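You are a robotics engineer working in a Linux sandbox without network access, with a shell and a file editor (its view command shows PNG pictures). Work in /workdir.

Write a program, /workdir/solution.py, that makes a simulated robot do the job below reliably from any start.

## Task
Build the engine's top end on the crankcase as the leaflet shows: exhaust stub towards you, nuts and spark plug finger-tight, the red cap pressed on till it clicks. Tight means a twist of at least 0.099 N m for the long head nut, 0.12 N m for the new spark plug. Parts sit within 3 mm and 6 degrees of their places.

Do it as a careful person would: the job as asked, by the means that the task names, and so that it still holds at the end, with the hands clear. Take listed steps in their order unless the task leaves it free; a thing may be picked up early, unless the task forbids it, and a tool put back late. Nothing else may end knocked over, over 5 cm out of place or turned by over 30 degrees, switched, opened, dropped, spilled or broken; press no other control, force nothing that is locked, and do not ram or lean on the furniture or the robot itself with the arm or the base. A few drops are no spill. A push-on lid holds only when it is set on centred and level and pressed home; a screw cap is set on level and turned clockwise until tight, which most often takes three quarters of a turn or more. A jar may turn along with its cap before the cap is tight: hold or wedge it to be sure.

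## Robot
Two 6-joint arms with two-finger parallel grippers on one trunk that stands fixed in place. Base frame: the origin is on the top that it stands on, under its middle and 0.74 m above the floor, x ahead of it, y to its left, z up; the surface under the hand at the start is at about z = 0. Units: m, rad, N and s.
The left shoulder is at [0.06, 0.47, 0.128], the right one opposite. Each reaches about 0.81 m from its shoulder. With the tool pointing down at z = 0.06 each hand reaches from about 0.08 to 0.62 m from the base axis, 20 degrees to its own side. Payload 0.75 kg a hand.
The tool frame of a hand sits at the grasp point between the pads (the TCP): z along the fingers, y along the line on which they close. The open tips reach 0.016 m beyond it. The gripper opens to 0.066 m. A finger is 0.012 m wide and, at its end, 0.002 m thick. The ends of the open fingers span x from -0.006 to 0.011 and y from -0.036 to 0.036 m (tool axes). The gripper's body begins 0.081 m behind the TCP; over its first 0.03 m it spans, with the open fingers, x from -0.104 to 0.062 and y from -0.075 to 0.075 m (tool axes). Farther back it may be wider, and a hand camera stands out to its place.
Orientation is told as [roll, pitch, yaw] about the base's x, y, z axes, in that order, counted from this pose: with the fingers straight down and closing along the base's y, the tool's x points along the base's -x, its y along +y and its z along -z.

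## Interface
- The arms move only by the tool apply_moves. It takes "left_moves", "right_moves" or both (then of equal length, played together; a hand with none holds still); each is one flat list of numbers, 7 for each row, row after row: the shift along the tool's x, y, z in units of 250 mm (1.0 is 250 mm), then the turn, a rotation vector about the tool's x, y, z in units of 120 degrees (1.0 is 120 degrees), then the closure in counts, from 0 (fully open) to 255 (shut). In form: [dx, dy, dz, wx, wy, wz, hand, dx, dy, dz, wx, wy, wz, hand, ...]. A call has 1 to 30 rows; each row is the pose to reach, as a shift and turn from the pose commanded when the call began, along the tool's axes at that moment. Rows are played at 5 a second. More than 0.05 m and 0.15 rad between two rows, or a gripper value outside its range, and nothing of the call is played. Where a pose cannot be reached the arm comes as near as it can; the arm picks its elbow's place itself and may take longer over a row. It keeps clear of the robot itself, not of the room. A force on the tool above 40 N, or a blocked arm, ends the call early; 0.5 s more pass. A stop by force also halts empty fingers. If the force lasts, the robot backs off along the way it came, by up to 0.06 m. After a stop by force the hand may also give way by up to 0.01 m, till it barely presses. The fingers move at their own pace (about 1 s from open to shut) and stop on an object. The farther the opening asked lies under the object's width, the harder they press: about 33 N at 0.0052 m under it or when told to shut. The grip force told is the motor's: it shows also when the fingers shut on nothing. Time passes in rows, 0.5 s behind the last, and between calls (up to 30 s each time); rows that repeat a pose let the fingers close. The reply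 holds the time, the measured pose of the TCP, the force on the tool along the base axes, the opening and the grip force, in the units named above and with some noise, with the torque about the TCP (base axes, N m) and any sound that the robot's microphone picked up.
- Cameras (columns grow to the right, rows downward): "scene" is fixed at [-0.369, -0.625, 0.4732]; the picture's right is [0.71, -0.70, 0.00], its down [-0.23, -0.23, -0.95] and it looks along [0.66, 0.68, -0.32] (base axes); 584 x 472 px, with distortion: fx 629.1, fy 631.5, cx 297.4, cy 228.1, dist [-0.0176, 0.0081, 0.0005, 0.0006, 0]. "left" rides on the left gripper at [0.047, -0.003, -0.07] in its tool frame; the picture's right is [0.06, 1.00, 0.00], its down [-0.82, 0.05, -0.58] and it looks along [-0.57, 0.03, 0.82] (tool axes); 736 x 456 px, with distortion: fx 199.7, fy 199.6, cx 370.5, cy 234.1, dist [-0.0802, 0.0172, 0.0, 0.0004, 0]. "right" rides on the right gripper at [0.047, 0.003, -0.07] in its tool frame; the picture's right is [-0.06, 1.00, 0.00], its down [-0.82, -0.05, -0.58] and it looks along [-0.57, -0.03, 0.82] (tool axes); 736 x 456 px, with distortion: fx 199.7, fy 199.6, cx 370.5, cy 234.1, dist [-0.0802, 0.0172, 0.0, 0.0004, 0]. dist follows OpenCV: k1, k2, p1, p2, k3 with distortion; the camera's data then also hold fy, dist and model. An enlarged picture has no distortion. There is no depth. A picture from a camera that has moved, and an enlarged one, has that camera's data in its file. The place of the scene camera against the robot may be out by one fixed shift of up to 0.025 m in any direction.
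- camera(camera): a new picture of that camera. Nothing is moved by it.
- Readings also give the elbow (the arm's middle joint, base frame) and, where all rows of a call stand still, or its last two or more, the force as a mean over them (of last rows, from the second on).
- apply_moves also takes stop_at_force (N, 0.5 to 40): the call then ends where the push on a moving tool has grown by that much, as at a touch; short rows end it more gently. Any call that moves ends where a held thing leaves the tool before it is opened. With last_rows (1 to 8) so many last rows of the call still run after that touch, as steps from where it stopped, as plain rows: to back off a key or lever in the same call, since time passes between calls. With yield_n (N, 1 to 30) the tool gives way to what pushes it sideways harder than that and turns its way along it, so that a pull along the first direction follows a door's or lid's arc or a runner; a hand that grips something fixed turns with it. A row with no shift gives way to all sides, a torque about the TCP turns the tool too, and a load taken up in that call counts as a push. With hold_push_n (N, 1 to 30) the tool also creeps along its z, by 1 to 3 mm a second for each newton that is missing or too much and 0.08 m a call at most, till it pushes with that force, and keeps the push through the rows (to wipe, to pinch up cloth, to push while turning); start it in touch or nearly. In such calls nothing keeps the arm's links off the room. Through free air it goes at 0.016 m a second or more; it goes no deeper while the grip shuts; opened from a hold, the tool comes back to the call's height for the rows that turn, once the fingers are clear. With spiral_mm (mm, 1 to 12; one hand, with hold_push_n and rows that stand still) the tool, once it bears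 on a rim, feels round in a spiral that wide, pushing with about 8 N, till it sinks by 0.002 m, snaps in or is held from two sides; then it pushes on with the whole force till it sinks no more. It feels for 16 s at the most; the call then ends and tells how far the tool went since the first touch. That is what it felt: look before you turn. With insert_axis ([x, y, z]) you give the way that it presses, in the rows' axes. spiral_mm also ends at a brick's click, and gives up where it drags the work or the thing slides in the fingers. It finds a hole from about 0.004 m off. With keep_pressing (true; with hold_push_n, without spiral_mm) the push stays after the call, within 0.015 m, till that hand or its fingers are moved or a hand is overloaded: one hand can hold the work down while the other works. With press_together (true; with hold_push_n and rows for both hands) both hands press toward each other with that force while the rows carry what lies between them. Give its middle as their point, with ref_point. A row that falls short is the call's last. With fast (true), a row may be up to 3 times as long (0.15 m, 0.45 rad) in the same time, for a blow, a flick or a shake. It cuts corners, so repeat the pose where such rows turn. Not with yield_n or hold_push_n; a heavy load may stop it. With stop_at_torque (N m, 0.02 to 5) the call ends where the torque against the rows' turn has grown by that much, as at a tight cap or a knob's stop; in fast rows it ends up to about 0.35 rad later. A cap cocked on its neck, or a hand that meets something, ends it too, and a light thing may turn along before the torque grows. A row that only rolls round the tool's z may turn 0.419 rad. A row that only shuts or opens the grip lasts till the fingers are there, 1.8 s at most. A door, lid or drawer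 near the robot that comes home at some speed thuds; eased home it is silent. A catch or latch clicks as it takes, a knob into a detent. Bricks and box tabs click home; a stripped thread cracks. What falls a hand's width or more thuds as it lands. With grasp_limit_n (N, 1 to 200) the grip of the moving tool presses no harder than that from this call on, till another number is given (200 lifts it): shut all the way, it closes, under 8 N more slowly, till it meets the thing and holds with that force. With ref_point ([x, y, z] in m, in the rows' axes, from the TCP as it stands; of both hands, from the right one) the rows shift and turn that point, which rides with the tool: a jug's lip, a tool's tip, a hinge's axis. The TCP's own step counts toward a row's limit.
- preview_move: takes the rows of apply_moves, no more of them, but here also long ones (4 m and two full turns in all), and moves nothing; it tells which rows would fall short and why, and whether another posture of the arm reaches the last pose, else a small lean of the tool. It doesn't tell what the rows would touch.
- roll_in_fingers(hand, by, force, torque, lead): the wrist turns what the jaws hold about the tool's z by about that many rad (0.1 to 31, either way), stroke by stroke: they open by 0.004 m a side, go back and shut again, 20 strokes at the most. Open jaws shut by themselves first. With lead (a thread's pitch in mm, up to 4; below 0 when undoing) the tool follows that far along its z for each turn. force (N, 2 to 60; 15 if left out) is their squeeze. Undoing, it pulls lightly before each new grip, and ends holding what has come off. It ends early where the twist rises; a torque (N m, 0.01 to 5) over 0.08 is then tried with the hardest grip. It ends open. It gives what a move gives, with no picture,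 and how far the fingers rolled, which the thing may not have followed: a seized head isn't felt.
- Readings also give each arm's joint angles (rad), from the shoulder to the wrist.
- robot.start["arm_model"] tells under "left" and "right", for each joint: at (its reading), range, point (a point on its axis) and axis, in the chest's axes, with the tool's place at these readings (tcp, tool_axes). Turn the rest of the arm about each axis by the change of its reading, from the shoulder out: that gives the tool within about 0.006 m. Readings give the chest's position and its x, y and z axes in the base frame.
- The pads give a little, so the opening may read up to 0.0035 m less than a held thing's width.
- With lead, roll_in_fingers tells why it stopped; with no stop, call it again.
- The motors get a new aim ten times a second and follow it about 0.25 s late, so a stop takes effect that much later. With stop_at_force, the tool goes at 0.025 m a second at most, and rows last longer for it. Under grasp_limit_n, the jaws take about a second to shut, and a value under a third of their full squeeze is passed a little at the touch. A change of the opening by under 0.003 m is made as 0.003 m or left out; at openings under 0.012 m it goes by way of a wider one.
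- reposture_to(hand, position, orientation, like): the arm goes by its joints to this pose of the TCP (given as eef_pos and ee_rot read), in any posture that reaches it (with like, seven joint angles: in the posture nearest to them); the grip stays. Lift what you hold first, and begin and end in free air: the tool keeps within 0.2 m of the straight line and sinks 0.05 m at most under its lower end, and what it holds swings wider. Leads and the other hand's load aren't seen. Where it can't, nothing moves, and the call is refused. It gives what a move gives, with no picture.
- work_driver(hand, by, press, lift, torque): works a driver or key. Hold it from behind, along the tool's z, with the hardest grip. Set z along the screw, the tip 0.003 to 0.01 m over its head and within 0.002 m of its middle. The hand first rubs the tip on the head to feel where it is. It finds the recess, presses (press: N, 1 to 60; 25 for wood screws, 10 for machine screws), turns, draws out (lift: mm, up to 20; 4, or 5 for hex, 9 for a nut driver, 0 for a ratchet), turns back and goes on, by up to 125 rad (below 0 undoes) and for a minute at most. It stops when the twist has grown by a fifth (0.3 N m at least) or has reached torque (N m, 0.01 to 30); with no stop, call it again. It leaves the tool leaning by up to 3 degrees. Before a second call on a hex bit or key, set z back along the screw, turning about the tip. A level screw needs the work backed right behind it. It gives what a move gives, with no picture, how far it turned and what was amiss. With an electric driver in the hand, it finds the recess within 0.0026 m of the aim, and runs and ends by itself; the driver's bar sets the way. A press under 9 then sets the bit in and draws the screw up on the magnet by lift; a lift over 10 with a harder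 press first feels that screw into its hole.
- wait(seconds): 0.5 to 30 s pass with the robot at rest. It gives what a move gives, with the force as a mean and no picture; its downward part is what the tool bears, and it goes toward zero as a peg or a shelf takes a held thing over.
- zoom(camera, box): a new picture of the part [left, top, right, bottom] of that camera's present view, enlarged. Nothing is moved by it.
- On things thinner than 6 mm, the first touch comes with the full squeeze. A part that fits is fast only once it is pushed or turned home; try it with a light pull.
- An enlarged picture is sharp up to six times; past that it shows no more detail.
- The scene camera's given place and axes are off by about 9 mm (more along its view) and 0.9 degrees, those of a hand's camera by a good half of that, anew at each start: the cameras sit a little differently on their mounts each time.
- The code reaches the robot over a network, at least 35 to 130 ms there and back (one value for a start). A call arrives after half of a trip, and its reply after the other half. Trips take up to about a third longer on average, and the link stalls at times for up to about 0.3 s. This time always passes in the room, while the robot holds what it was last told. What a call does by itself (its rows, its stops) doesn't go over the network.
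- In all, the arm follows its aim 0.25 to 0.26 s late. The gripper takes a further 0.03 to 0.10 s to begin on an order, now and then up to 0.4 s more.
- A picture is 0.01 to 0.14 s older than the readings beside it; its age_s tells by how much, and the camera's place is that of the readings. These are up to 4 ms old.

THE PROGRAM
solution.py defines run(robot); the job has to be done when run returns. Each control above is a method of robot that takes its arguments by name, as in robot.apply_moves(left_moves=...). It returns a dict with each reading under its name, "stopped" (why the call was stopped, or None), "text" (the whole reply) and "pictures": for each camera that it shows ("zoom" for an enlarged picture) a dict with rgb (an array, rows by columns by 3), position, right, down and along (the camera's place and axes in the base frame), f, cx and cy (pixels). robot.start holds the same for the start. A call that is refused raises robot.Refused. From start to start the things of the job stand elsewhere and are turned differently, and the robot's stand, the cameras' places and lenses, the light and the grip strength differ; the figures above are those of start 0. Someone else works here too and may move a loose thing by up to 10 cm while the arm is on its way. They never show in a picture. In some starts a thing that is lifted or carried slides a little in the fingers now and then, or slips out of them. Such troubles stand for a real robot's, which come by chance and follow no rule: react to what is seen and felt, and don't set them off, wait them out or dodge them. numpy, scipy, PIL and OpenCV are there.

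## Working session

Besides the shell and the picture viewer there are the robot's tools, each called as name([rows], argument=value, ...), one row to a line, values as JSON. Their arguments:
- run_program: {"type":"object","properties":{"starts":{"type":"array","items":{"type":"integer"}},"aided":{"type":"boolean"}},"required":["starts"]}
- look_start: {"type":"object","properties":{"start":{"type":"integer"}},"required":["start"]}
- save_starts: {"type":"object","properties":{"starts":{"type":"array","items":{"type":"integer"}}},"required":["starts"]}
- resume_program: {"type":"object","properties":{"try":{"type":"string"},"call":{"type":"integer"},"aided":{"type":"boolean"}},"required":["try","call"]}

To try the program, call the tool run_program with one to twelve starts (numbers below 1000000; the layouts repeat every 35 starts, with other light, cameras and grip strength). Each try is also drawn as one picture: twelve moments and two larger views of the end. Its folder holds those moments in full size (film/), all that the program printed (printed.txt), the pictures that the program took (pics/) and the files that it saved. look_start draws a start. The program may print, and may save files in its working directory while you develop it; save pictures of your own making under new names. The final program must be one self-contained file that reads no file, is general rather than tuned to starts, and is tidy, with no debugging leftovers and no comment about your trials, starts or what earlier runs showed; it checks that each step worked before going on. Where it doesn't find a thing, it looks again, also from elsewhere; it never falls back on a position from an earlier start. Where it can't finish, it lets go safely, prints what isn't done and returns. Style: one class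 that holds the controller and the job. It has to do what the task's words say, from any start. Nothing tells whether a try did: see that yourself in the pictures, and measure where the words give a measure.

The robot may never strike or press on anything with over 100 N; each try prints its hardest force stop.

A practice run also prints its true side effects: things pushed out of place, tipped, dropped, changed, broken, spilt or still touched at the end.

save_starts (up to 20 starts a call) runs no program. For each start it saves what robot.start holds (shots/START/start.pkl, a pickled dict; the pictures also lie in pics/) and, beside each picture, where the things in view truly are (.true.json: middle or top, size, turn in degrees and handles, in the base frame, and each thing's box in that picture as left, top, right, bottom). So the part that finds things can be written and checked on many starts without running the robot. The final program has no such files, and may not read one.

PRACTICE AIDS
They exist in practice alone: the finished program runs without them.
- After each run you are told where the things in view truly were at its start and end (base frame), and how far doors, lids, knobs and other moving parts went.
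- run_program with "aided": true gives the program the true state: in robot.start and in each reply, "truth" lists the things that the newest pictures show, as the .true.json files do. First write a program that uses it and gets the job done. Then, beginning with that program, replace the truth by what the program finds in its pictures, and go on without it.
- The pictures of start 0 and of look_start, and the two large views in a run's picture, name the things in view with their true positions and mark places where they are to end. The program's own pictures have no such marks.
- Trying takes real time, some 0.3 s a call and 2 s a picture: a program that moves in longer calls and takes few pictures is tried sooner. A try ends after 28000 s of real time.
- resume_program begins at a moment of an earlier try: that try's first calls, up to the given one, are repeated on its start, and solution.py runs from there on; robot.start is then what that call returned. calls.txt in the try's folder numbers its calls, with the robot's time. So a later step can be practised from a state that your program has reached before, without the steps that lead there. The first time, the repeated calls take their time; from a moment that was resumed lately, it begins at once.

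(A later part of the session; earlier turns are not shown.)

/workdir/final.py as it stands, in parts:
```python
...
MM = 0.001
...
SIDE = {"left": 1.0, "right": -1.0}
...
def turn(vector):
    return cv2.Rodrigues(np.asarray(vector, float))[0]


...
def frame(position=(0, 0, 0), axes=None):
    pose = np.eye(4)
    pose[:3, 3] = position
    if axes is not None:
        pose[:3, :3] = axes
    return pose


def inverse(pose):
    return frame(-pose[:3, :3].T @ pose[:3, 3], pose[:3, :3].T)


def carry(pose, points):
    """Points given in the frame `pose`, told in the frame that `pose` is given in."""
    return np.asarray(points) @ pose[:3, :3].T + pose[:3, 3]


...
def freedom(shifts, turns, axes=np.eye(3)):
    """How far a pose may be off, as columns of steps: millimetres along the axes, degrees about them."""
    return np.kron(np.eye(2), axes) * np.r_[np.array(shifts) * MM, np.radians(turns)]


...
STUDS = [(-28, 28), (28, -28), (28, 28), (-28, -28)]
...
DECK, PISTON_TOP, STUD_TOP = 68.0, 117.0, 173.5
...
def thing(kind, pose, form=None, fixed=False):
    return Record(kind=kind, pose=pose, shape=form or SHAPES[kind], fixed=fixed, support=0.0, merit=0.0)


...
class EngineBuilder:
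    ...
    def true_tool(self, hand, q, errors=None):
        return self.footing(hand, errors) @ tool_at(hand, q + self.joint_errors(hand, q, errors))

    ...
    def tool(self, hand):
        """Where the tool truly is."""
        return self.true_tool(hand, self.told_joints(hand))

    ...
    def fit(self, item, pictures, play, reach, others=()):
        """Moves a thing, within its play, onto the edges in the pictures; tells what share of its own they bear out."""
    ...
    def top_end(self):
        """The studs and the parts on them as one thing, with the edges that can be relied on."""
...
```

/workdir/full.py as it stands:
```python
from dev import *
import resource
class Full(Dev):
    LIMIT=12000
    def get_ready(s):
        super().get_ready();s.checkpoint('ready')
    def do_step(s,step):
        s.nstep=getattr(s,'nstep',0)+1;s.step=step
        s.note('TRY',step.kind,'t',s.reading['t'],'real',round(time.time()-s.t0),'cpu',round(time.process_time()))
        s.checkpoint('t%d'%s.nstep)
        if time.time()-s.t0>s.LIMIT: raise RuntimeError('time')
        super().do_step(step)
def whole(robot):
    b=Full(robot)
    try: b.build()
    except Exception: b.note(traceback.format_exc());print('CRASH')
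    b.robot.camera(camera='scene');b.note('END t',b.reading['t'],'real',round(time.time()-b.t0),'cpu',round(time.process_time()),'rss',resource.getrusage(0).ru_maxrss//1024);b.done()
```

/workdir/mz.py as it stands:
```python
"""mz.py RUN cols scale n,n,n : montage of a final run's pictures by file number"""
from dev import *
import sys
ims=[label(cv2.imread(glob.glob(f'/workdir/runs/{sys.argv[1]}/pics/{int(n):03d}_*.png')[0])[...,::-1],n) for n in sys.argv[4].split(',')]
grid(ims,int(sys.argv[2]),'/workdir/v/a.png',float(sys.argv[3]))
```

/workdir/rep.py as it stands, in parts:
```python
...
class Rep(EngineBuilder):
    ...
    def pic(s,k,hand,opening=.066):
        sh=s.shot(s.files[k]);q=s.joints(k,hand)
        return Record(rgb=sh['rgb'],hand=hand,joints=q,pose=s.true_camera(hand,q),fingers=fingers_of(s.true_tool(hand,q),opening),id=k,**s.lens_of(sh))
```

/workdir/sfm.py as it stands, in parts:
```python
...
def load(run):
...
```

```bash
cd /workdir && grep -n "    def " final.py | sed -n '95,175p'; sed -n 1985,2155p final.py
```

```text
1447:        def clear(a, b, ample):
1453:        def ways_up(q):
1474:    def aim_for(self, hand, q, heading):
1480:    def learn_lag(self, hand, goal, heading):
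1485:    def follow(self, hand, path, pace=1.0):
1495:    def move(self, hand, path):
1511:    def travel(self, hand, goal):
1516:    def park(self, hand):
1520:    def rise(self, hand):
1524:    def descend(self, hand, pose):
1531:    def correction(self, hand, pose, point, tolerance):
1545:    def step_joints(self, hand, change, learn=True):
1552:    def relax(self, hand):
1556:    def settle(self, hand, pose, point=(0, 0, 0), sideways=0.5 * MM, upwards=1.0 * MM, tilt=0.012, tries=8):
1571:    def line_to(self, hand, pose):
1581:    def glide(self, hand, pose):
1584:    def press(self, hand, pose, point, force):
1594:    def set_opening(self, hand, opening):
1604:    def grasp_at(place, azimuth, tilt, depth, width, cost=0.0, ahead=3, spin=0.0):
1609:    def grasps_for(self, item, tilts):
1646:    def strain(self, hand, pose, opening, skip, rise=0.0):
1660:    def handiness(self, item, tilts):
1670:    def attempt(self, hand, pose):
1674:    def plan(self, item, goals, tilts, rise=0.0):
1680:        def strain(hand, pose, opening, rise):
1709:    def near(self, item, picture):
1721:    def look_at(self, hand, item, play, reach, drops=(0,), doubt=0.008):
1734:    def in_hand(self, hand):
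1740:    def holds(self, hand):
1743:    def check_hold(self, hand):
1747:    def look_in_hand(self, hand):
1761:    def top_end(self):
1773:    def sight_engine(self, hand, guess):
1784:    def pick(self, item, option):
1789:        def just_clear():
1794:        def off_the_bench():
1830:    def unwedge(self, hand):
1841:    def let_go(self, hand):
1852:    def set_down(self, hand, goal):
1865:    def put_back(self, hand):
1873:    def free_spots(self, item, count=12):
1884:    def relay(self, item, goals, tilts, rise):
1900:    def shift(self, item):
1914:    def cheaper(option, detour, surcharge):
1920:    def crown(self, item):
1930:    def needs_raking(self, item, cost):
1938:    def fetch(self, kind, goals, tilts, rise):
1960:    def shut_in(self, item):
1969:    def clear_corners(self):
1983:    def lookout(self, hand, pose):
1998:    def line_up(self, hand, goal, entry):
2002:        def tool_for(height):
2018:    def lower(self, hand, pose):
2026:    def is_past(self, hand, pose):
2035:    def thread_on(self, hand, tool_for, entry):
2053:    def put_on(self, step):
2085:    def has_clicked(self):
2088:    def rings_stud(self, washer, picture, engine):
2099:    def camera_over(self, part):
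2102:    def height_over_seat(self, hand, part, engine):
2117:    def check_seat(self, hand, step):
2129:    def plan_touch(self, part, place, opening, bearings):
2144:    def tips_over(self, part, place, opening, bearings):
2164:    def rake(self, item):
2166:        def room(way):
2189:    def press_home(self, part):
2207:    def see_gasket(self, hand, gasket):
2220:    def nudge_corner(self, step, stud):
2230:    def ease_down(self, hand, step):
2242:    def twist(self, hand, pose, roll):
2253:    def see_hexagon(self, hand, part):
2266:    def take_hold(self, hand, step, ahead, roll):
2281:    def open_round(self, hand, part):
2285:    def stroke(self, hand, step, way=1):
2295:    def tighten(self, hand, step):
2311:    def screw_down(self, hand, step):
2340:    def make_fast(self, hand, step):
2354:    def follow_up_slip(self, step):
2368:    def recover(self):
2383:    def persist(self, action, *arguments):
2398:    def get_ready(self):
        arm, top, options = self.arms[hand], self.top_end(), []
        for aside in [np.zeros(2), *circle(0.04)[::3], *circle(0.07)[::3]]:
            path = self.shaft(hand, shifted(pose, [*aside, 0]), self.opening(hand), arm.grip)
            if path:
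                view = self.view(hand, path[-1])
                tool = self.true_tool(hand, path[-1])
                view.fingers = fingers_of(tool, arm.width)
                shown = len(self.visible_edges(top, view, [thing(arm.held.kind, tool @ arm.grip.pose)], 4 * MM)[0])
                options.append((min(shown / 200, 1) - 4 * np.linalg.norm(aside) + 2 * min(path[-1][2] - EASY_ELBOW, 0), path[-1]))
        if not options:
            raise RuntimeError(f"the {hand} arm does not get over the engine")
        return max(options, key=lambda option: option[0])[1]

    def line_up(self, hand, goal, entry):
        """Brings the held part just over where it meets the engine; tells the tool's pose for each height of the part."""
        arm = self.arms[hand]

        def tool_for(height):
            pose = engine @ frame([*goal[:2, 3], height], goal[:3, :3]) @ inverse(arm.grip.pose)
            return self.within_reach(hand, pose, arm.grip.pose[:3, 3])

        engine = self.engine.pose
        self.attempt(hand, tool_for(entry))
        self.travel(hand, self.lookout(hand, tool_for(entry + 3 * MM)))
        self.look_in_hand(hand)
        engine = self.sight_engine(hand, engine)
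        self.descend(hand, tool_for(entry + 5 * MM))
        self.settle(hand, tool_for(entry + 3.5 * MM), arm.grip.pose[:3, 3], sideways=1 * MM, upwards=1.5 * MM, tries=3)
        self.look_in_hand(hand)
        if arm.held.kind not in LARGE:
            engine = nudged(engine, step_between(engine, self.sight_engine(hand, engine)) / 2)
        return tool_for

    def lower(self, hand, pose):
        """Lowers the held part by a short way in one step of the joints; tells how far from the pose it stays."""
        foot = self.arms[hand].grip.pose[:3, 3]
        self.step_joints(hand, self.correction(hand, pose, foot, np.array([0.5, 0.5, 1, 12, 12, 12]) * MM)[1], False)
        self.check_hold(hand)
        miss = carry(self.tool(hand), foot) - carry(pose, foot)
        return miss

    def is_past(self, hand, pose):
        """Whether a small part truly is lower than the tool would have it at a pose, and has not just given way in the fingers."""
        arm = self.arms[hand]
        if arm.held.kind not in ("dowel", "washer", "nut"):
            return True
        height = carry(pose, arm.grip.pose[:3, 3])[2]
        self.look_in_hand(hand)
        return arm.held.support > 0.28 and arm.held.pose[2, 3] < height

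    def thread_on(self, hand, tool_for, entry):
        """Gets the held part past the height at which it meets the engine, trying round about where it bears on something."""
        arm = self.arms[hand]
        enough = FITTINGS[arm.held.kind].enough
        for k in range(9):
            aside = np.array([np.cos(2.4 * k), np.sin(2.4 * k), 0]) * 0.9 * MM * np.sqrt(k)
            if k:
                self.glide(hand, shifted(tool_for(entry + 7 * MM), aside))
            if k in (1, 3, 6):
                self.look_in_hand(hand)
            if self.settle(hand, shifted(tool_for(entry + 2.7 * MM), aside), arm.grip.pose[:3, 3]) < 5:
                for depth in enough + np.array([3, 7]) * MM:
                    miss = self.lower(hand, shifted(tool_for(entry - depth), aside))
                    if (miss[2] < min(depth - enough, 5.5 * MM) and np.linalg.norm(miss[:2]) < 5 * MM
                            and self.is_past(hand, tool_for(entry - 2 * MM))):
                        return
        raise RuntimeError(f"the {arm.held.kind} does not go on")

    def put_on(self, step):
        """Fetches a step's part and leaves it on the engine; tells the hand, which is still round it."""
        fitting, height = FITTINGS[step.kind], step.seat[2] + step.clear
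        goals = turned_about(self.engine.pose @ frame([*step.seat[:2], height]), fitting.alike)
        hand, goal = self.fetch(step.kind, goals, fitting.tilts, fitting.entry + 3 * MM - height)
        arm = self.arms[hand]
        if step.kind == "plug":
            goal = goal @ frame(axes=about_z(self.joints_for(hand, goal @ inverse(arm.grip.pose))[5] + STROKE - 0.2))
        goal = inverse(self.engine.pose) @ goal
        tool_for = self.line_up(hand, goal, fitting.entry)
        self.thread_on(hand, tool_for, fitting.entry)
        self.heard = ""
        if step.kind == "plug":
            self.press(hand, tool_for(fitting.entry - 6 * MM), arm.grip.pose[:3, 3], 2)
            self.twist(hand, self.tool(hand), STROKE)
        elif not step.clear:
            for force in (6, 14, 20, 26, 32) if step.kind == "cap" else (4,):
                if not self.has_clicked():
                    self.press(hand, tool_for(height), arm.grip.pose[:3, 3], force)
        elif self.in_hand(hand).pose[2, 3] > height + 3 * MM:
            self.follow(hand, self.line_to(hand, tool_for(height)))
        self.check_hold(hand)
        step.part = self.let_go(hand)
        step.part.fixed = True
        if step.kind in TORQUES:
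            step.part.pose = levelled(step.part.pose)
        else:
            step.part.pose = self.engine.pose @ frame(step.seat, goal[:3, :3])
        return hand

    # ---- pressing parts home ----

    def has_clicked(self):
        return "snap" in self.heard or "click" in self.heard

    def rings_stud(self, washer, picture, engine):
        """Whether a washer's brass, or the glare on it, shows all round its stud."""
        ring = carry(washer.pose, COLOUR_RINGS["washer"] * MM)
        for blocker in [thing("studs", engine), *picture.fingers]:
            ring = ring[~hidden_by(blocker, picture.pose[:3, 3], ring, 1.5 * MM)]
        if len(ring) < 12:
            return False
        colours = sample(picture.rgb, project(picture, ring)[None])[0]
        warmth = (self.tint(colours) - self.arms[picture.hand].bench_tint) @ [1, -1]
        return np.mean((warmth > 0.24) | (colours.min(1) > 170)) > 0.8 and self.has_own_colour(washer, [picture])

    def camera_over(self, part):
        return self.hover_over(middle_of(part)[:2] - [0.05, 0])

    def height_over_seat(self, hand, part, engine):
        """How far an arm sees a part above its seat, or None where the part does not show there."""
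        seat = engine @ inverse(self.engine.pose) @ part.pose
        seen = thing(part.kind, shifted(seat, 1 * MM * UP))
        self.forget(part)
        if part.kind == "washer":
            picture = self.look_at(hand, seen, freedom([0.7, 0.7, 3], [3, 3, 0]), 4 * MM, (0, -5, -10))
            found = seen.support > 0.4 and self.rings_stud(seen, picture, engine)
        else:
            self.look_at(hand, seen, freedom([0.7, 0.7, 3], [1, 1, 6 if part.kind in TORQUES else 0.3]), 4 * MM, (0, -5))
            found = seen.support > (0.35 if part.kind in RODS else 0.25)
        self.things.append(part)
        height = (middle_of(seen) - carry(seat, seen.shape.middle))[2]
        return height if found else None

    def check_seat(self, hand, step):
        """How far a step's part stands above its seat; the step is undone where two looks do not show it there."""
        for _ in range(2):
            hand = hand or self.camera_over(step.part)
            height = self.height_over_seat(hand, step.part, self.sight_engine(hand, self.engine.pose))
            if height is not None:
                return height
            hand = None
        self.forget(step.part)
        self.fallen, step.part = step.part, None
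        raise RuntimeError(f"the {step.kind} is not in its place on the engine")

    def plan_touch(self, part, place, opening, bearings):
        """The arm and pose that best bring the fingertips to a place on a part, and their lowest point; or None."""
        options = []
        for tilt in (-38,) if part.fixed and place[2, 3] < PISTON_TOP * MM else (0, -15, 15, -28, -38, -50):
            tip = np.array([3.5 - 4 * np.sign(tilt), 0, 16]) * MM
            for azimuth in bearings:
                pose = place @ frame(axes=about_z(azimuth) @ about_y(np.radians(tilt)) @ POINT_DOWN) @ frame(-tip)
                for hand in SIDE:
                    strain = self.strain(hand, shifted(pose, -MM * UP), opening + 5 * MM, [part], 0.012)
                    options.append((strain + abs(tilt) / 30, hand, pose, tip))
        for cost, hand, pose, tip in sorted(options, key=lambda option: option[0]):
            if cost < np.inf and self.squeeze(hand, shifted(pose, 10 * MM * UP), opening + 10 * MM, [part]) < np.inf:
                return hand, pose, tip
        return None

    def tips_over(self, part, place, opening, bearings):
        """Brings fingertips just over a place on a part; tells the hand, its pose there, its lowest point and the engine's pose."""
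        touch = self.plan_touch(part, place, opening, bearings)
        if touch is None:
            raise RuntimeError(f"no arm gets its fingertips to the {part.kind}")
        hand, pose, tip = touch
        self.attempt(hand, pose)
        self.set_opening(hand, opening + 10 * MM)
        self.travel(hand, self.shaft(hand, shifted(pose, 10 * MM * UP), opening + 10 * MM)[-1])
        engine = self.engine.pose
        if part.fixed:
            engine = self.sight_engine(hand, engine)
```

View /workdir/v/dowels056.png

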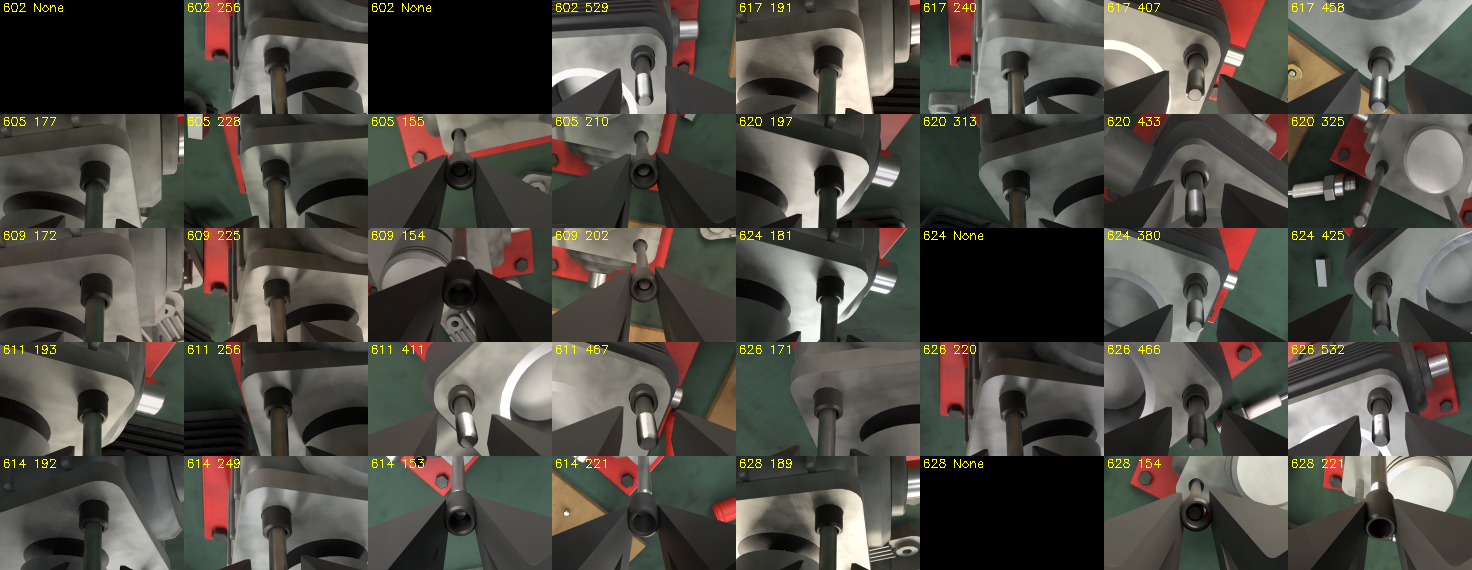

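View /workdir/v/a.png

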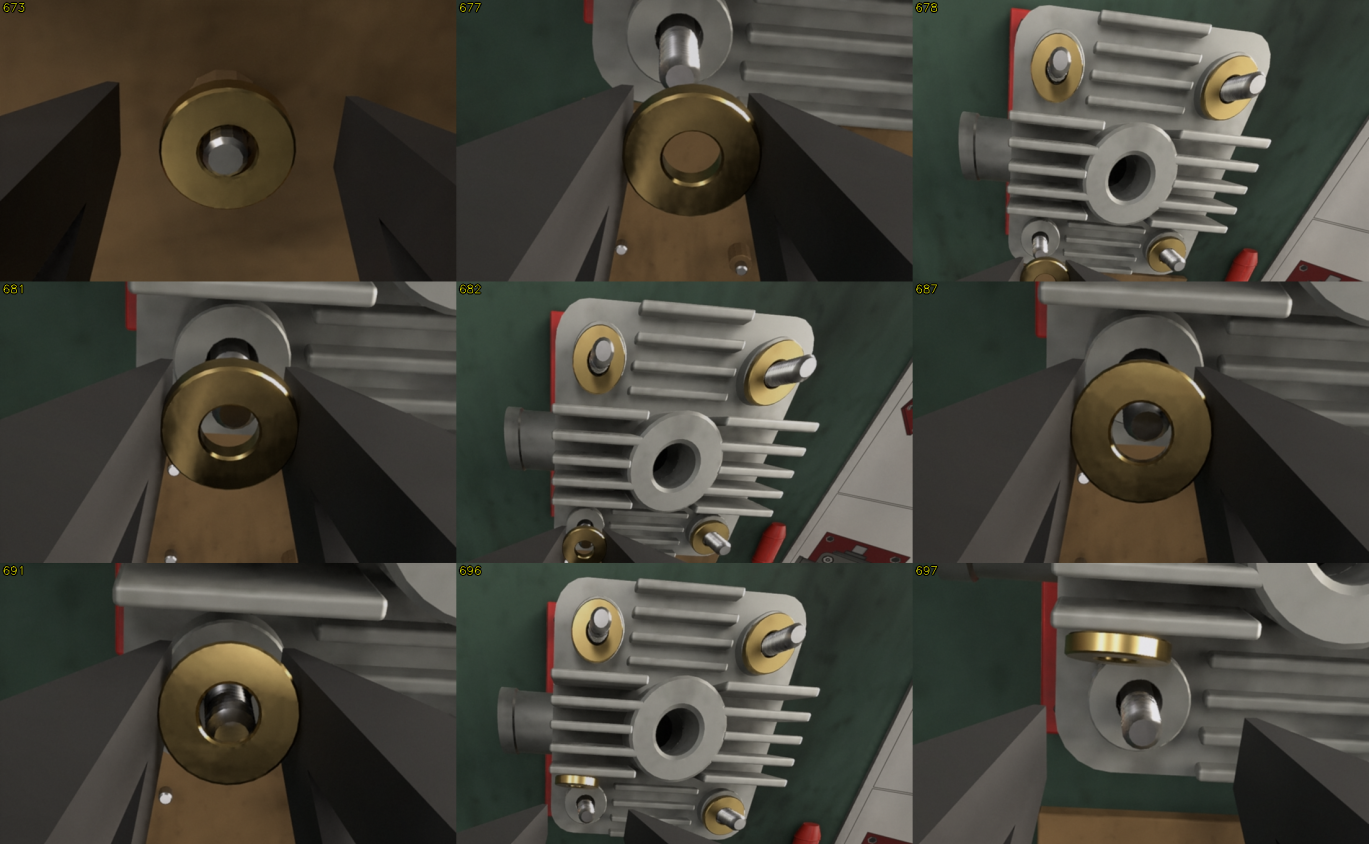

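```bash
cd /workdir && cat rep.py res.py; sed -n 1709,1783p final.py; sed -n 1830,1852p final.py; sed -n 326,334p final.py
```

```text
"""offline state from the pictures of a try of the final program (no logs there)"""
from dev import *
import json
class Rep(EngineBuilder):
    def __init__(s,run):
        s.run=run;d=f'/workdir/runs/{run}/pics/'
        s.files=sorted([f for f in glob.glob(d+'*.png') if '/000_' not in f and 'scene' not in f],key=lambda f:int(f.split('/')[-1].split('_')[0]))
        st=pickle.load(open('/workdir/runs/036_start214/state_ready.pkl','rb'));mounts={h:a.mount for h,a in st['arms'].items()}
        s.__dict__.update(st);s.things=s.things[:3];s.spares=[];s.doubts=[];s.verbose=False
        for h,a in s.arms.items():
            a.errors=a.errors*0;a.held=a.grip=None;a.lens=s.lens_of(s.shot(d+f'000_{h}.png'))
        f=f'/workdir/v/rep_{run}.pkl'
        if os.path.exists(f): s.__dict__.update(pickle.load(open(f,'rb')))
        else:
            S=[s.pic(k,'left' if k<15 else 'right') for k in range(30)];s.calibrate(S);s.find_fixtures(S)
            C=[s.pic(k,'left' if k<39 else 'right') for k in range(30,48)]
            s.adjust_errors(S+C,*s.match_patches(S+C,5),.0016);s.find_fixtures(S+C);s.take_stock(C)
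            pickle.dump({k:s.__dict__[k] for k in('arms','things','engine','wall','spares')},open(f,'wb'))
        for t in s.things:
            if t.kind in SHAPES: t.shape=SHAPES[t.kind]
    def note(s,*a):
        if s.verbose: print(*a)
    def shot(s,f):
        j=json.load(open(f[:-3]+'json'));j['rgb']=cv2.imread(f)[...,::-1].copy();return j
    def joints(s,k,hand):
        return joints_at(hand,s.told_camera(json.load(open(s.files[k][:-3]+'json')))@inverse(s.arms[hand].mount))
    def pic(s,k,hand,opening=.066):
        sh=s.shot(s.files[k]);q=s.joints(k,hand)
        return Record(rgb=sh['rgb'],hand=hand,joints=q,pose=s.true_camera(hand,q),fingers=fingers_of(s.true_tool(hand,q),opening),id=k,**s.lens_of(sh))
from full import *
def resume(robot,state,order,check=(),cls=Full):
    """order: step indices to do; check: steps whose part is believed to be on"""
    b=cls(robot,state);b.troubles=(RuntimeError,ValueError,cv2.error,robot.Refused);b.wall=[carry(t.pose,t.shape.points)[:,0].max()-.02 for t in b.things if t.kind=='leaflet'][0]
    b.note('resumed',[(h,(b.told_joints(h)-joints_at(h,b.arms[h].aim)).round(3)) for h in SIDE])
    try:
        for h in SIDE: b.relax(h)
        for k in order:
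            kind,seat,clear=STEPS[k];step=Record(kind=kind,seat=np.array(seat)*MM,clear=clear*MM,part=None,nudges=0,torque=0.,done=False)
            if k in check: step.part=min((t for t in b.things if t.fixed and t.kind==kind),key=lambda t:np.linalg.norm(t.pose[:3,3]-carry(b.engine.pose,step.seat)))
            b.note('==== STEP',k,kind);b.persist(b.do_step,step)
    except Exception: b.note(traceback.format_exc());print('CRASH')
    b.robot.camera(camera='scene');b.note('END t',b.reading['t']);b.done()
    def near(self, item, picture):
        """The other things that may hide a part of this one in a picture."""
        eye, middle = picture.pose[:3, 3], middle_of(item)
        others = []
        loads = [self.in_hand(hand) for hand, arm in self.arms.items() if arm.held is not None and arm.held is not item]
        for other in self.things + loads:
            share = np.clip((middle_of(other) - eye) @ (middle - eye) / np.sum((middle - eye) ** 2), 0, 1)
            aside = np.linalg.norm(eye + share * (middle - eye) - middle_of(other))
            if other is not item and aside < other.shape.radius + item.shape.radius:
                others.append(other)
        return others

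    def look_at(self, hand, item, play, reach, drops=(0,), doubt=0.008):
        """Fits a thing to a close-up from where the hand is, trying it lower by each drop; tells the picture if it shows there."""
        picture = self.close_up(hand, carry(item.pose, item.shape.points), reach + 1 * MM)
        before, others, fits = item.pose, self.near(item, picture), []
        for drop in drops:
            item.pose = shifted(before, -drop * MM * UP)
            fits.append((self.fit(item, [picture], play, reach, others) - doubt * abs(drop), item.pose))
        item.support, item.pose = max(fits, key=lambda fit: fit[0])
        if item.support < 0.2:
            item.pose = before
            return None
        return picture

    def in_hand(self, hand):
        """The held thing, put where the hand has it."""
        arm = self.arms[hand]
        arm.held.pose = self.tool(hand) @ arm.grip.pose
        return arm.held

    def holds(self, hand):
        return self.arms[hand].held is not None and self.opening(hand) > 0.55 * self.arms[hand].width

    def check_hold(self, hand):
        if self.arms[hand].held is not None and not self.holds(hand):
            raise RuntimeError(f"the {self.arms[hand].held.kind} slipped out of the fingers")

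    def look_in_hand(self, hand):
        """Checks that the thing is still held, and sees how."""
        arm = self.arms[hand]
        self.check_hold(hand)
        item = self.in_hand(hand)
        axes = self.tool(hand)[:3, :3]
        if item.kind in RODS:
            level = unit(np.cross(UP, axes[:, 1]))
            play = freedom([0.35, 0.7, 1.5], [1.5, 4, 1.5], np.c_[level, axes[:, 1], np.cross(level, axes[:, 1])])
            self.look_at(hand, item, play, 3 * MM, (0, -3, 3, 6), 0.03)
        else:
            self.look_at(hand, item, freedom([1.5, 0.7, 1], [1.5, 4, 1.5], axes), 3 * MM, (0, -3, 3, 6))
        arm.grip.pose = inverse(self.tool(hand)) @ item.pose

    def top_end(self):
        """The studs and the parts on them as one thing, with the edges that can be relied on."""
        solids, edges = [], []
        for item in [thing("studs", self.engine.pose)] + [item for item in self.things if item.fixed and item.kind in FITTINGS]:
            pose = inverse(self.engine.pose) @ item.pose
            if carry(pose, item.shape.points)[:, 2].max() > 0.135:
                solids += [carry(pose, solid) / MM for solid in item.shape.solids]
                if item.kind in ("studs", "head"):
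                    own = item.shape.edges
                    edges.append(np.c_[carry(pose, own[:, :3]) / MM, own[:, 3:6] @ pose[:3, :3].T, own[:, 6] / MM])
        return thing("studs", self.engine.pose, shape(solids, edges))

    def sight_engine(self, hand, guess):
        """Where the engine stands as this arm sees it from where it is."""
        top = self.top_end()
        top.pose = guess
        picture = self.close_up(hand, carry(top.pose, top.shape.edges[:, :3]), 4 * MM)
        load = [self.in_hand(hand)] if self.arms[hand].held is not None else []
        support = self.fit(top, [picture], freedom([2, 2, 1], [0.2, 0.2, 0.7]), 4 * MM, load)
        return top.pose if support > 0.2 else guess

    # ---- taking up and setting down ----

    def unwedge(self, hand):
        """Draws fingertips that cannot open, since they have slid in between the head's boss and its fins, out half open."""
        width, pose = self.arms[hand].width, self.tool(hand)
        for slack in (1.7, 1.0, 2.4, 1.4, 2.0):
            if self.opening(hand) > width + 5 * MM:
                return
            self.glide(hand, pose)
            self.set_opening(hand, width + slack * MM)
            self.glide(hand, shifted(pose, 7 * MM * UP))
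            self.set_opening(hand, width + 9 * MM)

    def let_go(self, hand):
        arm = self.arms[hand]
        self.relax(hand)
        item = self.in_hand(hand)
        self.set_opening(hand, arm.width + 9 * MM)
        if item.kind == "head":
            self.unwedge(hand)
        self.things.append(item)
        arm.held = arm.grip = None
        return item

    def set_down(self, hand, goal):
TORQUES = {"nut": 0.099, "plug": 0.12}
# The leaflet's steps: the part, its seat in the crankcase's frame, and how far above that the fingers leave it.
STEPS = ([("dowel", (*at, DECK - 7), 39) for at in DOWEL_STUDS] + [("base gasket", (0, 0, DECK), 59), ("barrel", (0, 0, 69.5), 0)]
         + [("dowel", (*at, 132.5), 14) for at in DOWEL_STUDS] + [("head gasket", (0, 0, 139.3), 22), ("head", (0, 0, 141.3), 0)]
         + [("washer", (*at, 159.3), 7.5) for at in STUDS] + [("nut", (*at, 162.3), 6) for at in STUDS]
         + [("plug", (0, 0, 158.7), 0), ("cap", (0, 0, 197.7), 0)])


def finger_section(back):
```

```bash
cd /workdir && grep -n "def is_past" -B12 -A30 src/*.py | cut -c1-200; cat runs/053_start574/solution.py | head -60; ls runs | grep "^05[0-1]\|^04[5-9]" | tr '\n' ' '
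```

```text
src/i_job.py-36-            engine = nudged(engine, step_between(engine, self.sight_engine(hand, engine)) / 2)
src/i_job.py-37-        return tool_for
src/i_job.py-38-
src/i_job.py-39-    def lower(self, hand, pose):
src/i_job.py-40-        """Lowers the held part by a short way in one step of the joints; tells how far from the pose it stays."""
src/i_job.py-41-        foot = self.arms[hand].grip.pose[:3, 3]
src/i_job.py-42-        self.step_joints(hand, self.correction(hand, pose, foot, np.array([0.5, 0.5, 1, 12, 12, 12]) * MM)[1], False)
src/i_job.py-43-        self.check_hold(hand)
src/i_job.py-44-        miss = carry(self.tool(hand), foot) - carry(pose, foot)
src/i_job.py-45-        self.note("lowered", (miss * 1e3).round(1), self.reading[hand + "_ft_force"])
src/i_job.py-46-        return miss
src/i_job.py-47-
src/i_job.py:48:    def is_past(self, hand, pose):
src/i_job.py-49-        """Whether a small part truly is lower than the tool would have it at a pose, and has not just given way in the fingers."""
src/i_job.py-50-        arm = self.arms[hand]
src/i_job.py-51-        if arm.held.kind not in ("dowel", "washer", "nut"):
src/i_job.py-52-            return True
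src/i_job.py-53-        height = carry(pose, arm.grip.pose[:3, 3])[2]
src/i_job.py-54-        self.look_in_hand(hand)
src/i_job.py-55-        return arm.held.support > 0.28 and arm.held.pose[2, 3] < height
src/i_job.py-56-
src/i_job.py-57-    def thread_on(self, hand, tool_for, entry):
src/i_job.py-58-        """Gets the held part past the height at which it meets the engine, trying round about where it bears on something."""
src/i_job.py-59-        arm = self.arms[hand]
src/i_job.py-60-        enough = FITTINGS[arm.held.kind].enough
src/i_job.py-61-        for k in range(9):
src/i_job.py-62-            aside = np.array([np.cos(2.4 * k), np.sin(2.4 * k), 0]) * 0.9 * MM * np.sqrt(k)
src/i_job.py-63-            if k:
src/i_job.py-64-                self.glide(hand, shifted(tool_for(entry + 7 * MM), aside))
src/i_job.py-65-            if k in (1, 3, 6):
src/i_job.py-66-                self.look_in_hand(hand)
src/i_job.py-67-            if self.settle(hand, shifted(tool_for(entry + 2.7 * MM), aside), arm.grip.pose[:3, 3]) < 5:
src/i_job.py-68-                for depth in enough + np.array([3, 7]) * MM:
src/i_job.py-69-                    miss = self.lower(hand, shifted(tool_for(entry - depth), aside))
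src/i_job.py-70-                    if (miss[2] < min(depth - enough, 5.5 * MM) and np.linalg.norm(miss[:2]) < 5 * MM
src/i_job.py-71-                            and self.is_past(hand, tool_for(entry - 2 * MM))):
src/i_job.py-72-                        return
src/i_job.py-73-        raise RuntimeError(f"the {arm.held.kind} does not go on")
src/i_job.py-74-
src/i_job.py-75-    def put_on(self, step):
src/i_job.py-76-        """Fetches a step's part and leaves it on the engine; tells the hand, which is still round it."""
src/i_job.py-77-        fitting, height = FITTINGS[step.kind], step.seat[2] + step.clear
src/i_job.py-78-        goals = turned_about(self.engine.pose @ frame([*step.seat[:2], height]), fitting.alike)
import sys
sys.path.insert(0, '/workdir')
from res import *
from rep import Rep
def run(robot):
    r=Rep('051_start574')
    T=pickle.load(open('/workdir/v/t574.pkl','rb'))
    r.things=[t for t in r.things if t.fixed or t.kind=='board']+[t for t in T if t.kind in('foreign','cap','plug') or t.kind=='nut' and middle_of(t)[0]<.12]
    for kind,seat,_ in STEPS[:15]: r.things.append(thing(kind,r.engine.pose@frame(np.array(seat)*MM),fixed=True))
    r.fallen=r.slipped=None
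    for a in r.arms.values(): a.lag=a.lag*0;a.closure=150.
    d={k:v for k,v in r.__dict__.items() if k not in('run','files','verbose','robot','logf','t0','npic','tag')};d['n']=1222
    pickle.dump(d,open('st.pkl','wb'))
    class R(Full):
        def do_step(s,step):
            if not hasattr(s,'once'): s.once=1;s.recover()
            super().do_step(step)
    resume(robot,'st.pkl',(15,16,17),cls=R)
045_start238 046_start241 047_start235 048_start509 048_start516 049_start241 050_start516 050_start525 050_start526 050_start527 050_start528 050_start530 050_start532 050_start534 050_start536 050_start537 051_start564 051_start566 051_start568 051_start574 051_start575 051_start578 051_start585 051_start588 051_start590 051_start594 
```

```bash
cd /workdir && cat > wz.py <<'E'
"""how washers lie in the fingers, relative to the studs, in a final run's pictures"""
from rep import *
import sys
r=Rep('056_start620')
idx={int(f.split('/')[-1].split('_')[0]):k for k,f in enumerate(r.files)}
r.things=[t for t in r.things if t.fixed]
r.things.append(thing('head',r.engine.pose@frame([0,0,.1413]),fixed=True))
def hand_of(n):
    j=json.load(open(r.files[idx[n]][:-3]+'json'))
    return min(SIDE,key=lambda h:abs(j.get('cam_side',0)))
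for stud,seq in [(0,(573,574,577,578,581)),(1,(606,607,610,611,620)),(2,(645,646,650,651,655)),(3,(677,678,681,682,687,691)),(3,(1770,1771,1776,1777,1788))]:
  for hand in SIDE:
    top=r.top_end();p=r.pic(idx[seq[3]],hand,.015)
    s=r.fit(top,[p],freedom([3,3,2],[.2,.2,1]),8*MM,[]);s=r.fit(top,[p],freedom([2,2,1],[.2,.2,.7]),4*MM,[])
    if s<.3: continue
    print('stud',stud,hand,'engine support',round(s,2))
    for n in (seq[2],*seq[4:]):
        p=r.pic(idx[n],hand,.015);tool=r.true_tool(hand,p.joints);best=[]
        for tilt in range(-45,46,15):
          for dz in (11,14,17):
            w=thing('washer',frame(carry(tool,[.003,0,dz*MM]),turn(tool[:3,1]*np.radians(tilt))))
            sup=r.fit(w,[p],freedom([2,1,2],[2,8,2],tool[:3,:3]),3*MM,[]);sup=r.fit(w,[p],freedom([1,1,1],[2,5,2],tool[:3,:3]),1.5*MM,[])
            best.append((sup,w.pose))
        sup,pose=max(best,key=lambda b:b[0]);rel=inverse(top.pose)@pose
        print('  ',n,round(sup,2),'off',(rel[:3,3]/MM-[*STUDS[stud],STUD_TOP]).round(1),'tilt',np.degrees(np.arccos(rel[2,2])).round(0),'in tool',(carry(inverse(tool),pose[:3,3])/MM).round(1),'tool tilt',np.degrees(np.arccos(-tool[2,2])).round(0))
E
timeout 550 python wz.py
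```

```text
stud 0 left engine support 0.37
   577 0.85 off [ 0.6 -0.1  3. ] tilt 1.0 in tool [ 3.8  0.3 10.5] tool tilt 0.0
   581 0.73 off [  0.1  -0.8 -10.3] tilt 1.0 in tool [ 3.5  0.2 10.9] tool tilt 1.0
stud 1 left engine support 0.4
   610 0.88 off [1.2 1.4 1.4] tilt 12.0 in tool [ 2.2 -2.4 19. ] tool tilt 34.0
   620 0.89 off [ 1.7  0.6 -9.5] tilt 10.0 in tool [ 2.3 -2.3 18.8] tool tilt 34.0
stud 1 right engine support 0.51
   610 0.85 off [-0.9 -0.   3.5] tilt 6.0 in tool [ 3.8  0.8 10.9] tool tilt 34.0
   620 0.83 off [-0.2 -0.2 -7.9] tilt 2.0 in tool [ 3.9  0.9 11.3] tool tilt 34.0
stud 2 left engine support 0.39
   650 0.84 off [-0.  -3.9  3.2] tilt 4.0 in tool [ 0.8  0.5 12.3] tool tilt 17.0
   655 0.72 off [-0.2 -2.1 -7.3] tilt 3.0 in tool [ 1.8  0.5 10.4] tool tilt 17.0
stud 3 left engine support 0.38
   681 0.91 off [-0.8  0.3  4.7] tilt 2.0 in tool [ 3.5  0.4 10.6] tool tilt 1.0
   687 0.9 off [-0.8  0.3  4.9] tilt 20.0 in tool [3.2 0.4 8.8] tool tilt 2.0
   691 0.89 off [ 0.   0.7 -3.9] tilt 18.0 in tool [3.3 0.4 8.6] tool tilt 5.0
stud 3 left engine support 0.49
   1776 0.84 off [0.1 1.1 6. ] tilt 3.0 in tool [ 3.8  0.1 17.3] tool tilt 17.0
   1788 0.82 off [ 0.4 -0.2 -9.2] tilt 1.0 in tool [ 3.7  0.2 17.4] tool tilt 18.0
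```

```bash
cd /workdir && python mz.py 056_start620 4 0.5 213,217,223,232,246,259,270,283,297,306,313,321; sed -n 2144,2206p final.py; grep -c . runs/056_start614/calls.txt; grep -v "apply_moves$\|zoom$\|camera$" runs/056_start614/calls.txt | awk '{print $1,$2,$4,$5,$6,$7,$8}' | head -60 | tr '\n' ';'
```

```text
    def tips_over(self, part, place, opening, bearings):
        """Brings fingertips just over a place on a part; tells the hand, its pose there, its lowest point and the engine's pose."""
        touch = self.plan_touch(part, place, opening, bearings)
        if touch is None:
            raise RuntimeError(f"no arm gets its fingertips to the {part.kind}")
        hand, pose, tip = touch
        self.attempt(hand, pose)
        self.set_opening(hand, opening + 10 * MM)
        self.travel(hand, self.shaft(hand, shifted(pose, 10 * MM * UP), opening + 10 * MM)[-1])
        engine = self.engine.pose
        if part.fixed:
            engine = self.sight_engine(hand, engine)
            pose = engine @ inverse(self.engine.pose) @ pose
        else:
            before = middle_of(part)
            self.look_at(hand, part, self.play_of(part, 3), 7 * MM)
            pose = shifted(pose, middle_of(part) - before)
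        self.glide(hand, shifted(pose, 12 * MM * UP))
        return hand, pose, tip, engine

    def rake(self, item):
        """Drags a cornered small thing under the fingertips: lengthwise into the open or, on the head, between two studs."""
        def room(way):
            track = middle + np.outer(np.linspace(0.2, 1, 5), way) + 3 * MM * UP
            gaps = np.min([distance_to(other, track) for other in self.things if other is not item], 0)
            strains = [self.strain(hand, shifted(pose, share * way + 4 * MM * UP), opening, [item]) for share in (0.3, 0.6, 1)]
            lengthwise = (unit(way) @ item.pose[:3, 2]) ** 8
            return np.minimum(gaps, 0.03).sum() + 10 * min(gaps.min(), 0) - MM * max(strains) + 0.1 * lengthwise

        middle = middle_of(item)
        place, opening, bearings = self.crown(item)
        hand, pose, tip, _ = self.tips_over(item, place, opening, bearings)
        if middle[2] > DECK * MM:
            side = np.sign(carry(inverse(self.engine.pose), middle)[1])
            way = (carry(self.engine.pose, [0, side * 0.03, 0]) - middle) * [1, 1, 0]
        else:
            way = max((about_z(bearing) @ [0.05, 0, 0] for bearing in BEARINGS), key=room)
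        self.set_opening(hand, opening)
        self.settle(hand, shifted(pose, 7 * MM * UP), tip, sideways=1 * MM, upwards=2 * MM)
        self.press(hand, pose, tip, 3)
        self.follow(hand, self.line_to(hand, shifted(pose, way - 5 * MM * UP)), 0.1)
        self.relax(hand)
        item.pose = shifted(item.pose, way)
        self.rise(hand)

    def press_home(self, part):
        """Presses a part home with the fingertips, again and again, till it is felt and seen or heard to be there."""
        opening, forces = PRESSINGS[part.kind][0] * MM, PRESSINGS[part.kind][1]
        top = part.pose @ frame(part.shape.edges[:, 2].max() * UP)
        hand, pose, tip, engine = self.tips_over(part, top, opening, BEARINGS[::6 if part.kind == "barrel" else 1])
        for count, force in enumerate(forces, 1):
            self.settle(hand, shifted(pose, 10 * MM * UP), tip)
            self.set_opening(hand, opening)
            short = self.press(hand, pose, tip, force)
            self.relax(hand)
            self.set_opening(hand, opening + 10 * MM)
            self.glide(hand, shifted(pose, 12 * MM * UP))
            height = self.height_over_seat(hand, part, engine)
            felt, seen = abs(short) < 2.2 * MM, height is not None and height < 1.8 * MM
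            if self.has_clicked() if part.kind == "cap" else (felt and seen or count == len(forces) and (felt or seen)):
                return self.rise(hand)
        raise RuntimeError(f"the {part.kind} does not go home")

1599
65 112.2 reposture_to    ;66 113.1 reposture_to    ;112 198.6 reposture_to    ;113 199.4 reposture_to    ;122 210.5 reposture_to    ;125 211.7 reposture_to    ;126 212.5 reposture_to    ;127 213.3 reposture_to    ;128 214.2 reposture_to    ;131 218.1 reposture_to    ;139 237.2 reposture_to    ;140 238.0 reposture_to    ;141 238.8 reposture_to    ;142 239.7 reposture_to    ;145 244.7 reposture_to    ;149 248.0 reposture_to    ;150 248.8 reposture_to    ;153 253.7 reposture_to    ;157 257.1 reposture_to    ;158 257.9 reposture_to    ;161 262.4 reposture_to    ;175 287.0 reposture_to    ;177 288.8 reposture_to    ;188 301.0 reposture_to    ;189 301.8 reposture_to    ;190 302.7 reposture_to    ;193 306.6 reposture_to    ;200 322.6 reposture_to    ;203 327.5 reposture_to    ;207 331.1 reposture_to    ;208 332.0 reposture_to    ;209 332.8 reposture_to    ;210 333.6 reposture_to    ;213 338.0 reposture_to    ;228 361.1 reposture_to    ;229 362.0 reposture_to    ;230 362.8 reposture_to    ;239 380.8 reposture_to    ;240 381.6 reposture_to    ;242 382.6 reposture_to    ;243 383.5 reposture_to    ;244 384.3 reposture_to    ;245 385.1 reposture_to    ;246 385.9 reposture_to    ;247 386.8 reposture_to    ;249 389.6 reposture_to    ;262 411.1 reposture_to    ;264 413.3 reposture_to    ;272 433.5 reposture_to    ;273 434.4 reposture_to    ;276 437.1 reposture_to    ;277 437.9 reposture_to    ;278 438.7 reposture_to    ;280 439.8 reposture_to    ;281 440.6 reposture_to    ;282 441.4 reposture_to    ;283 442.2 reposture_to    ;284 443.1 reposture_to    ;285 444.0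 reposture_to    ;287 448.9 reposture_to    ;
```

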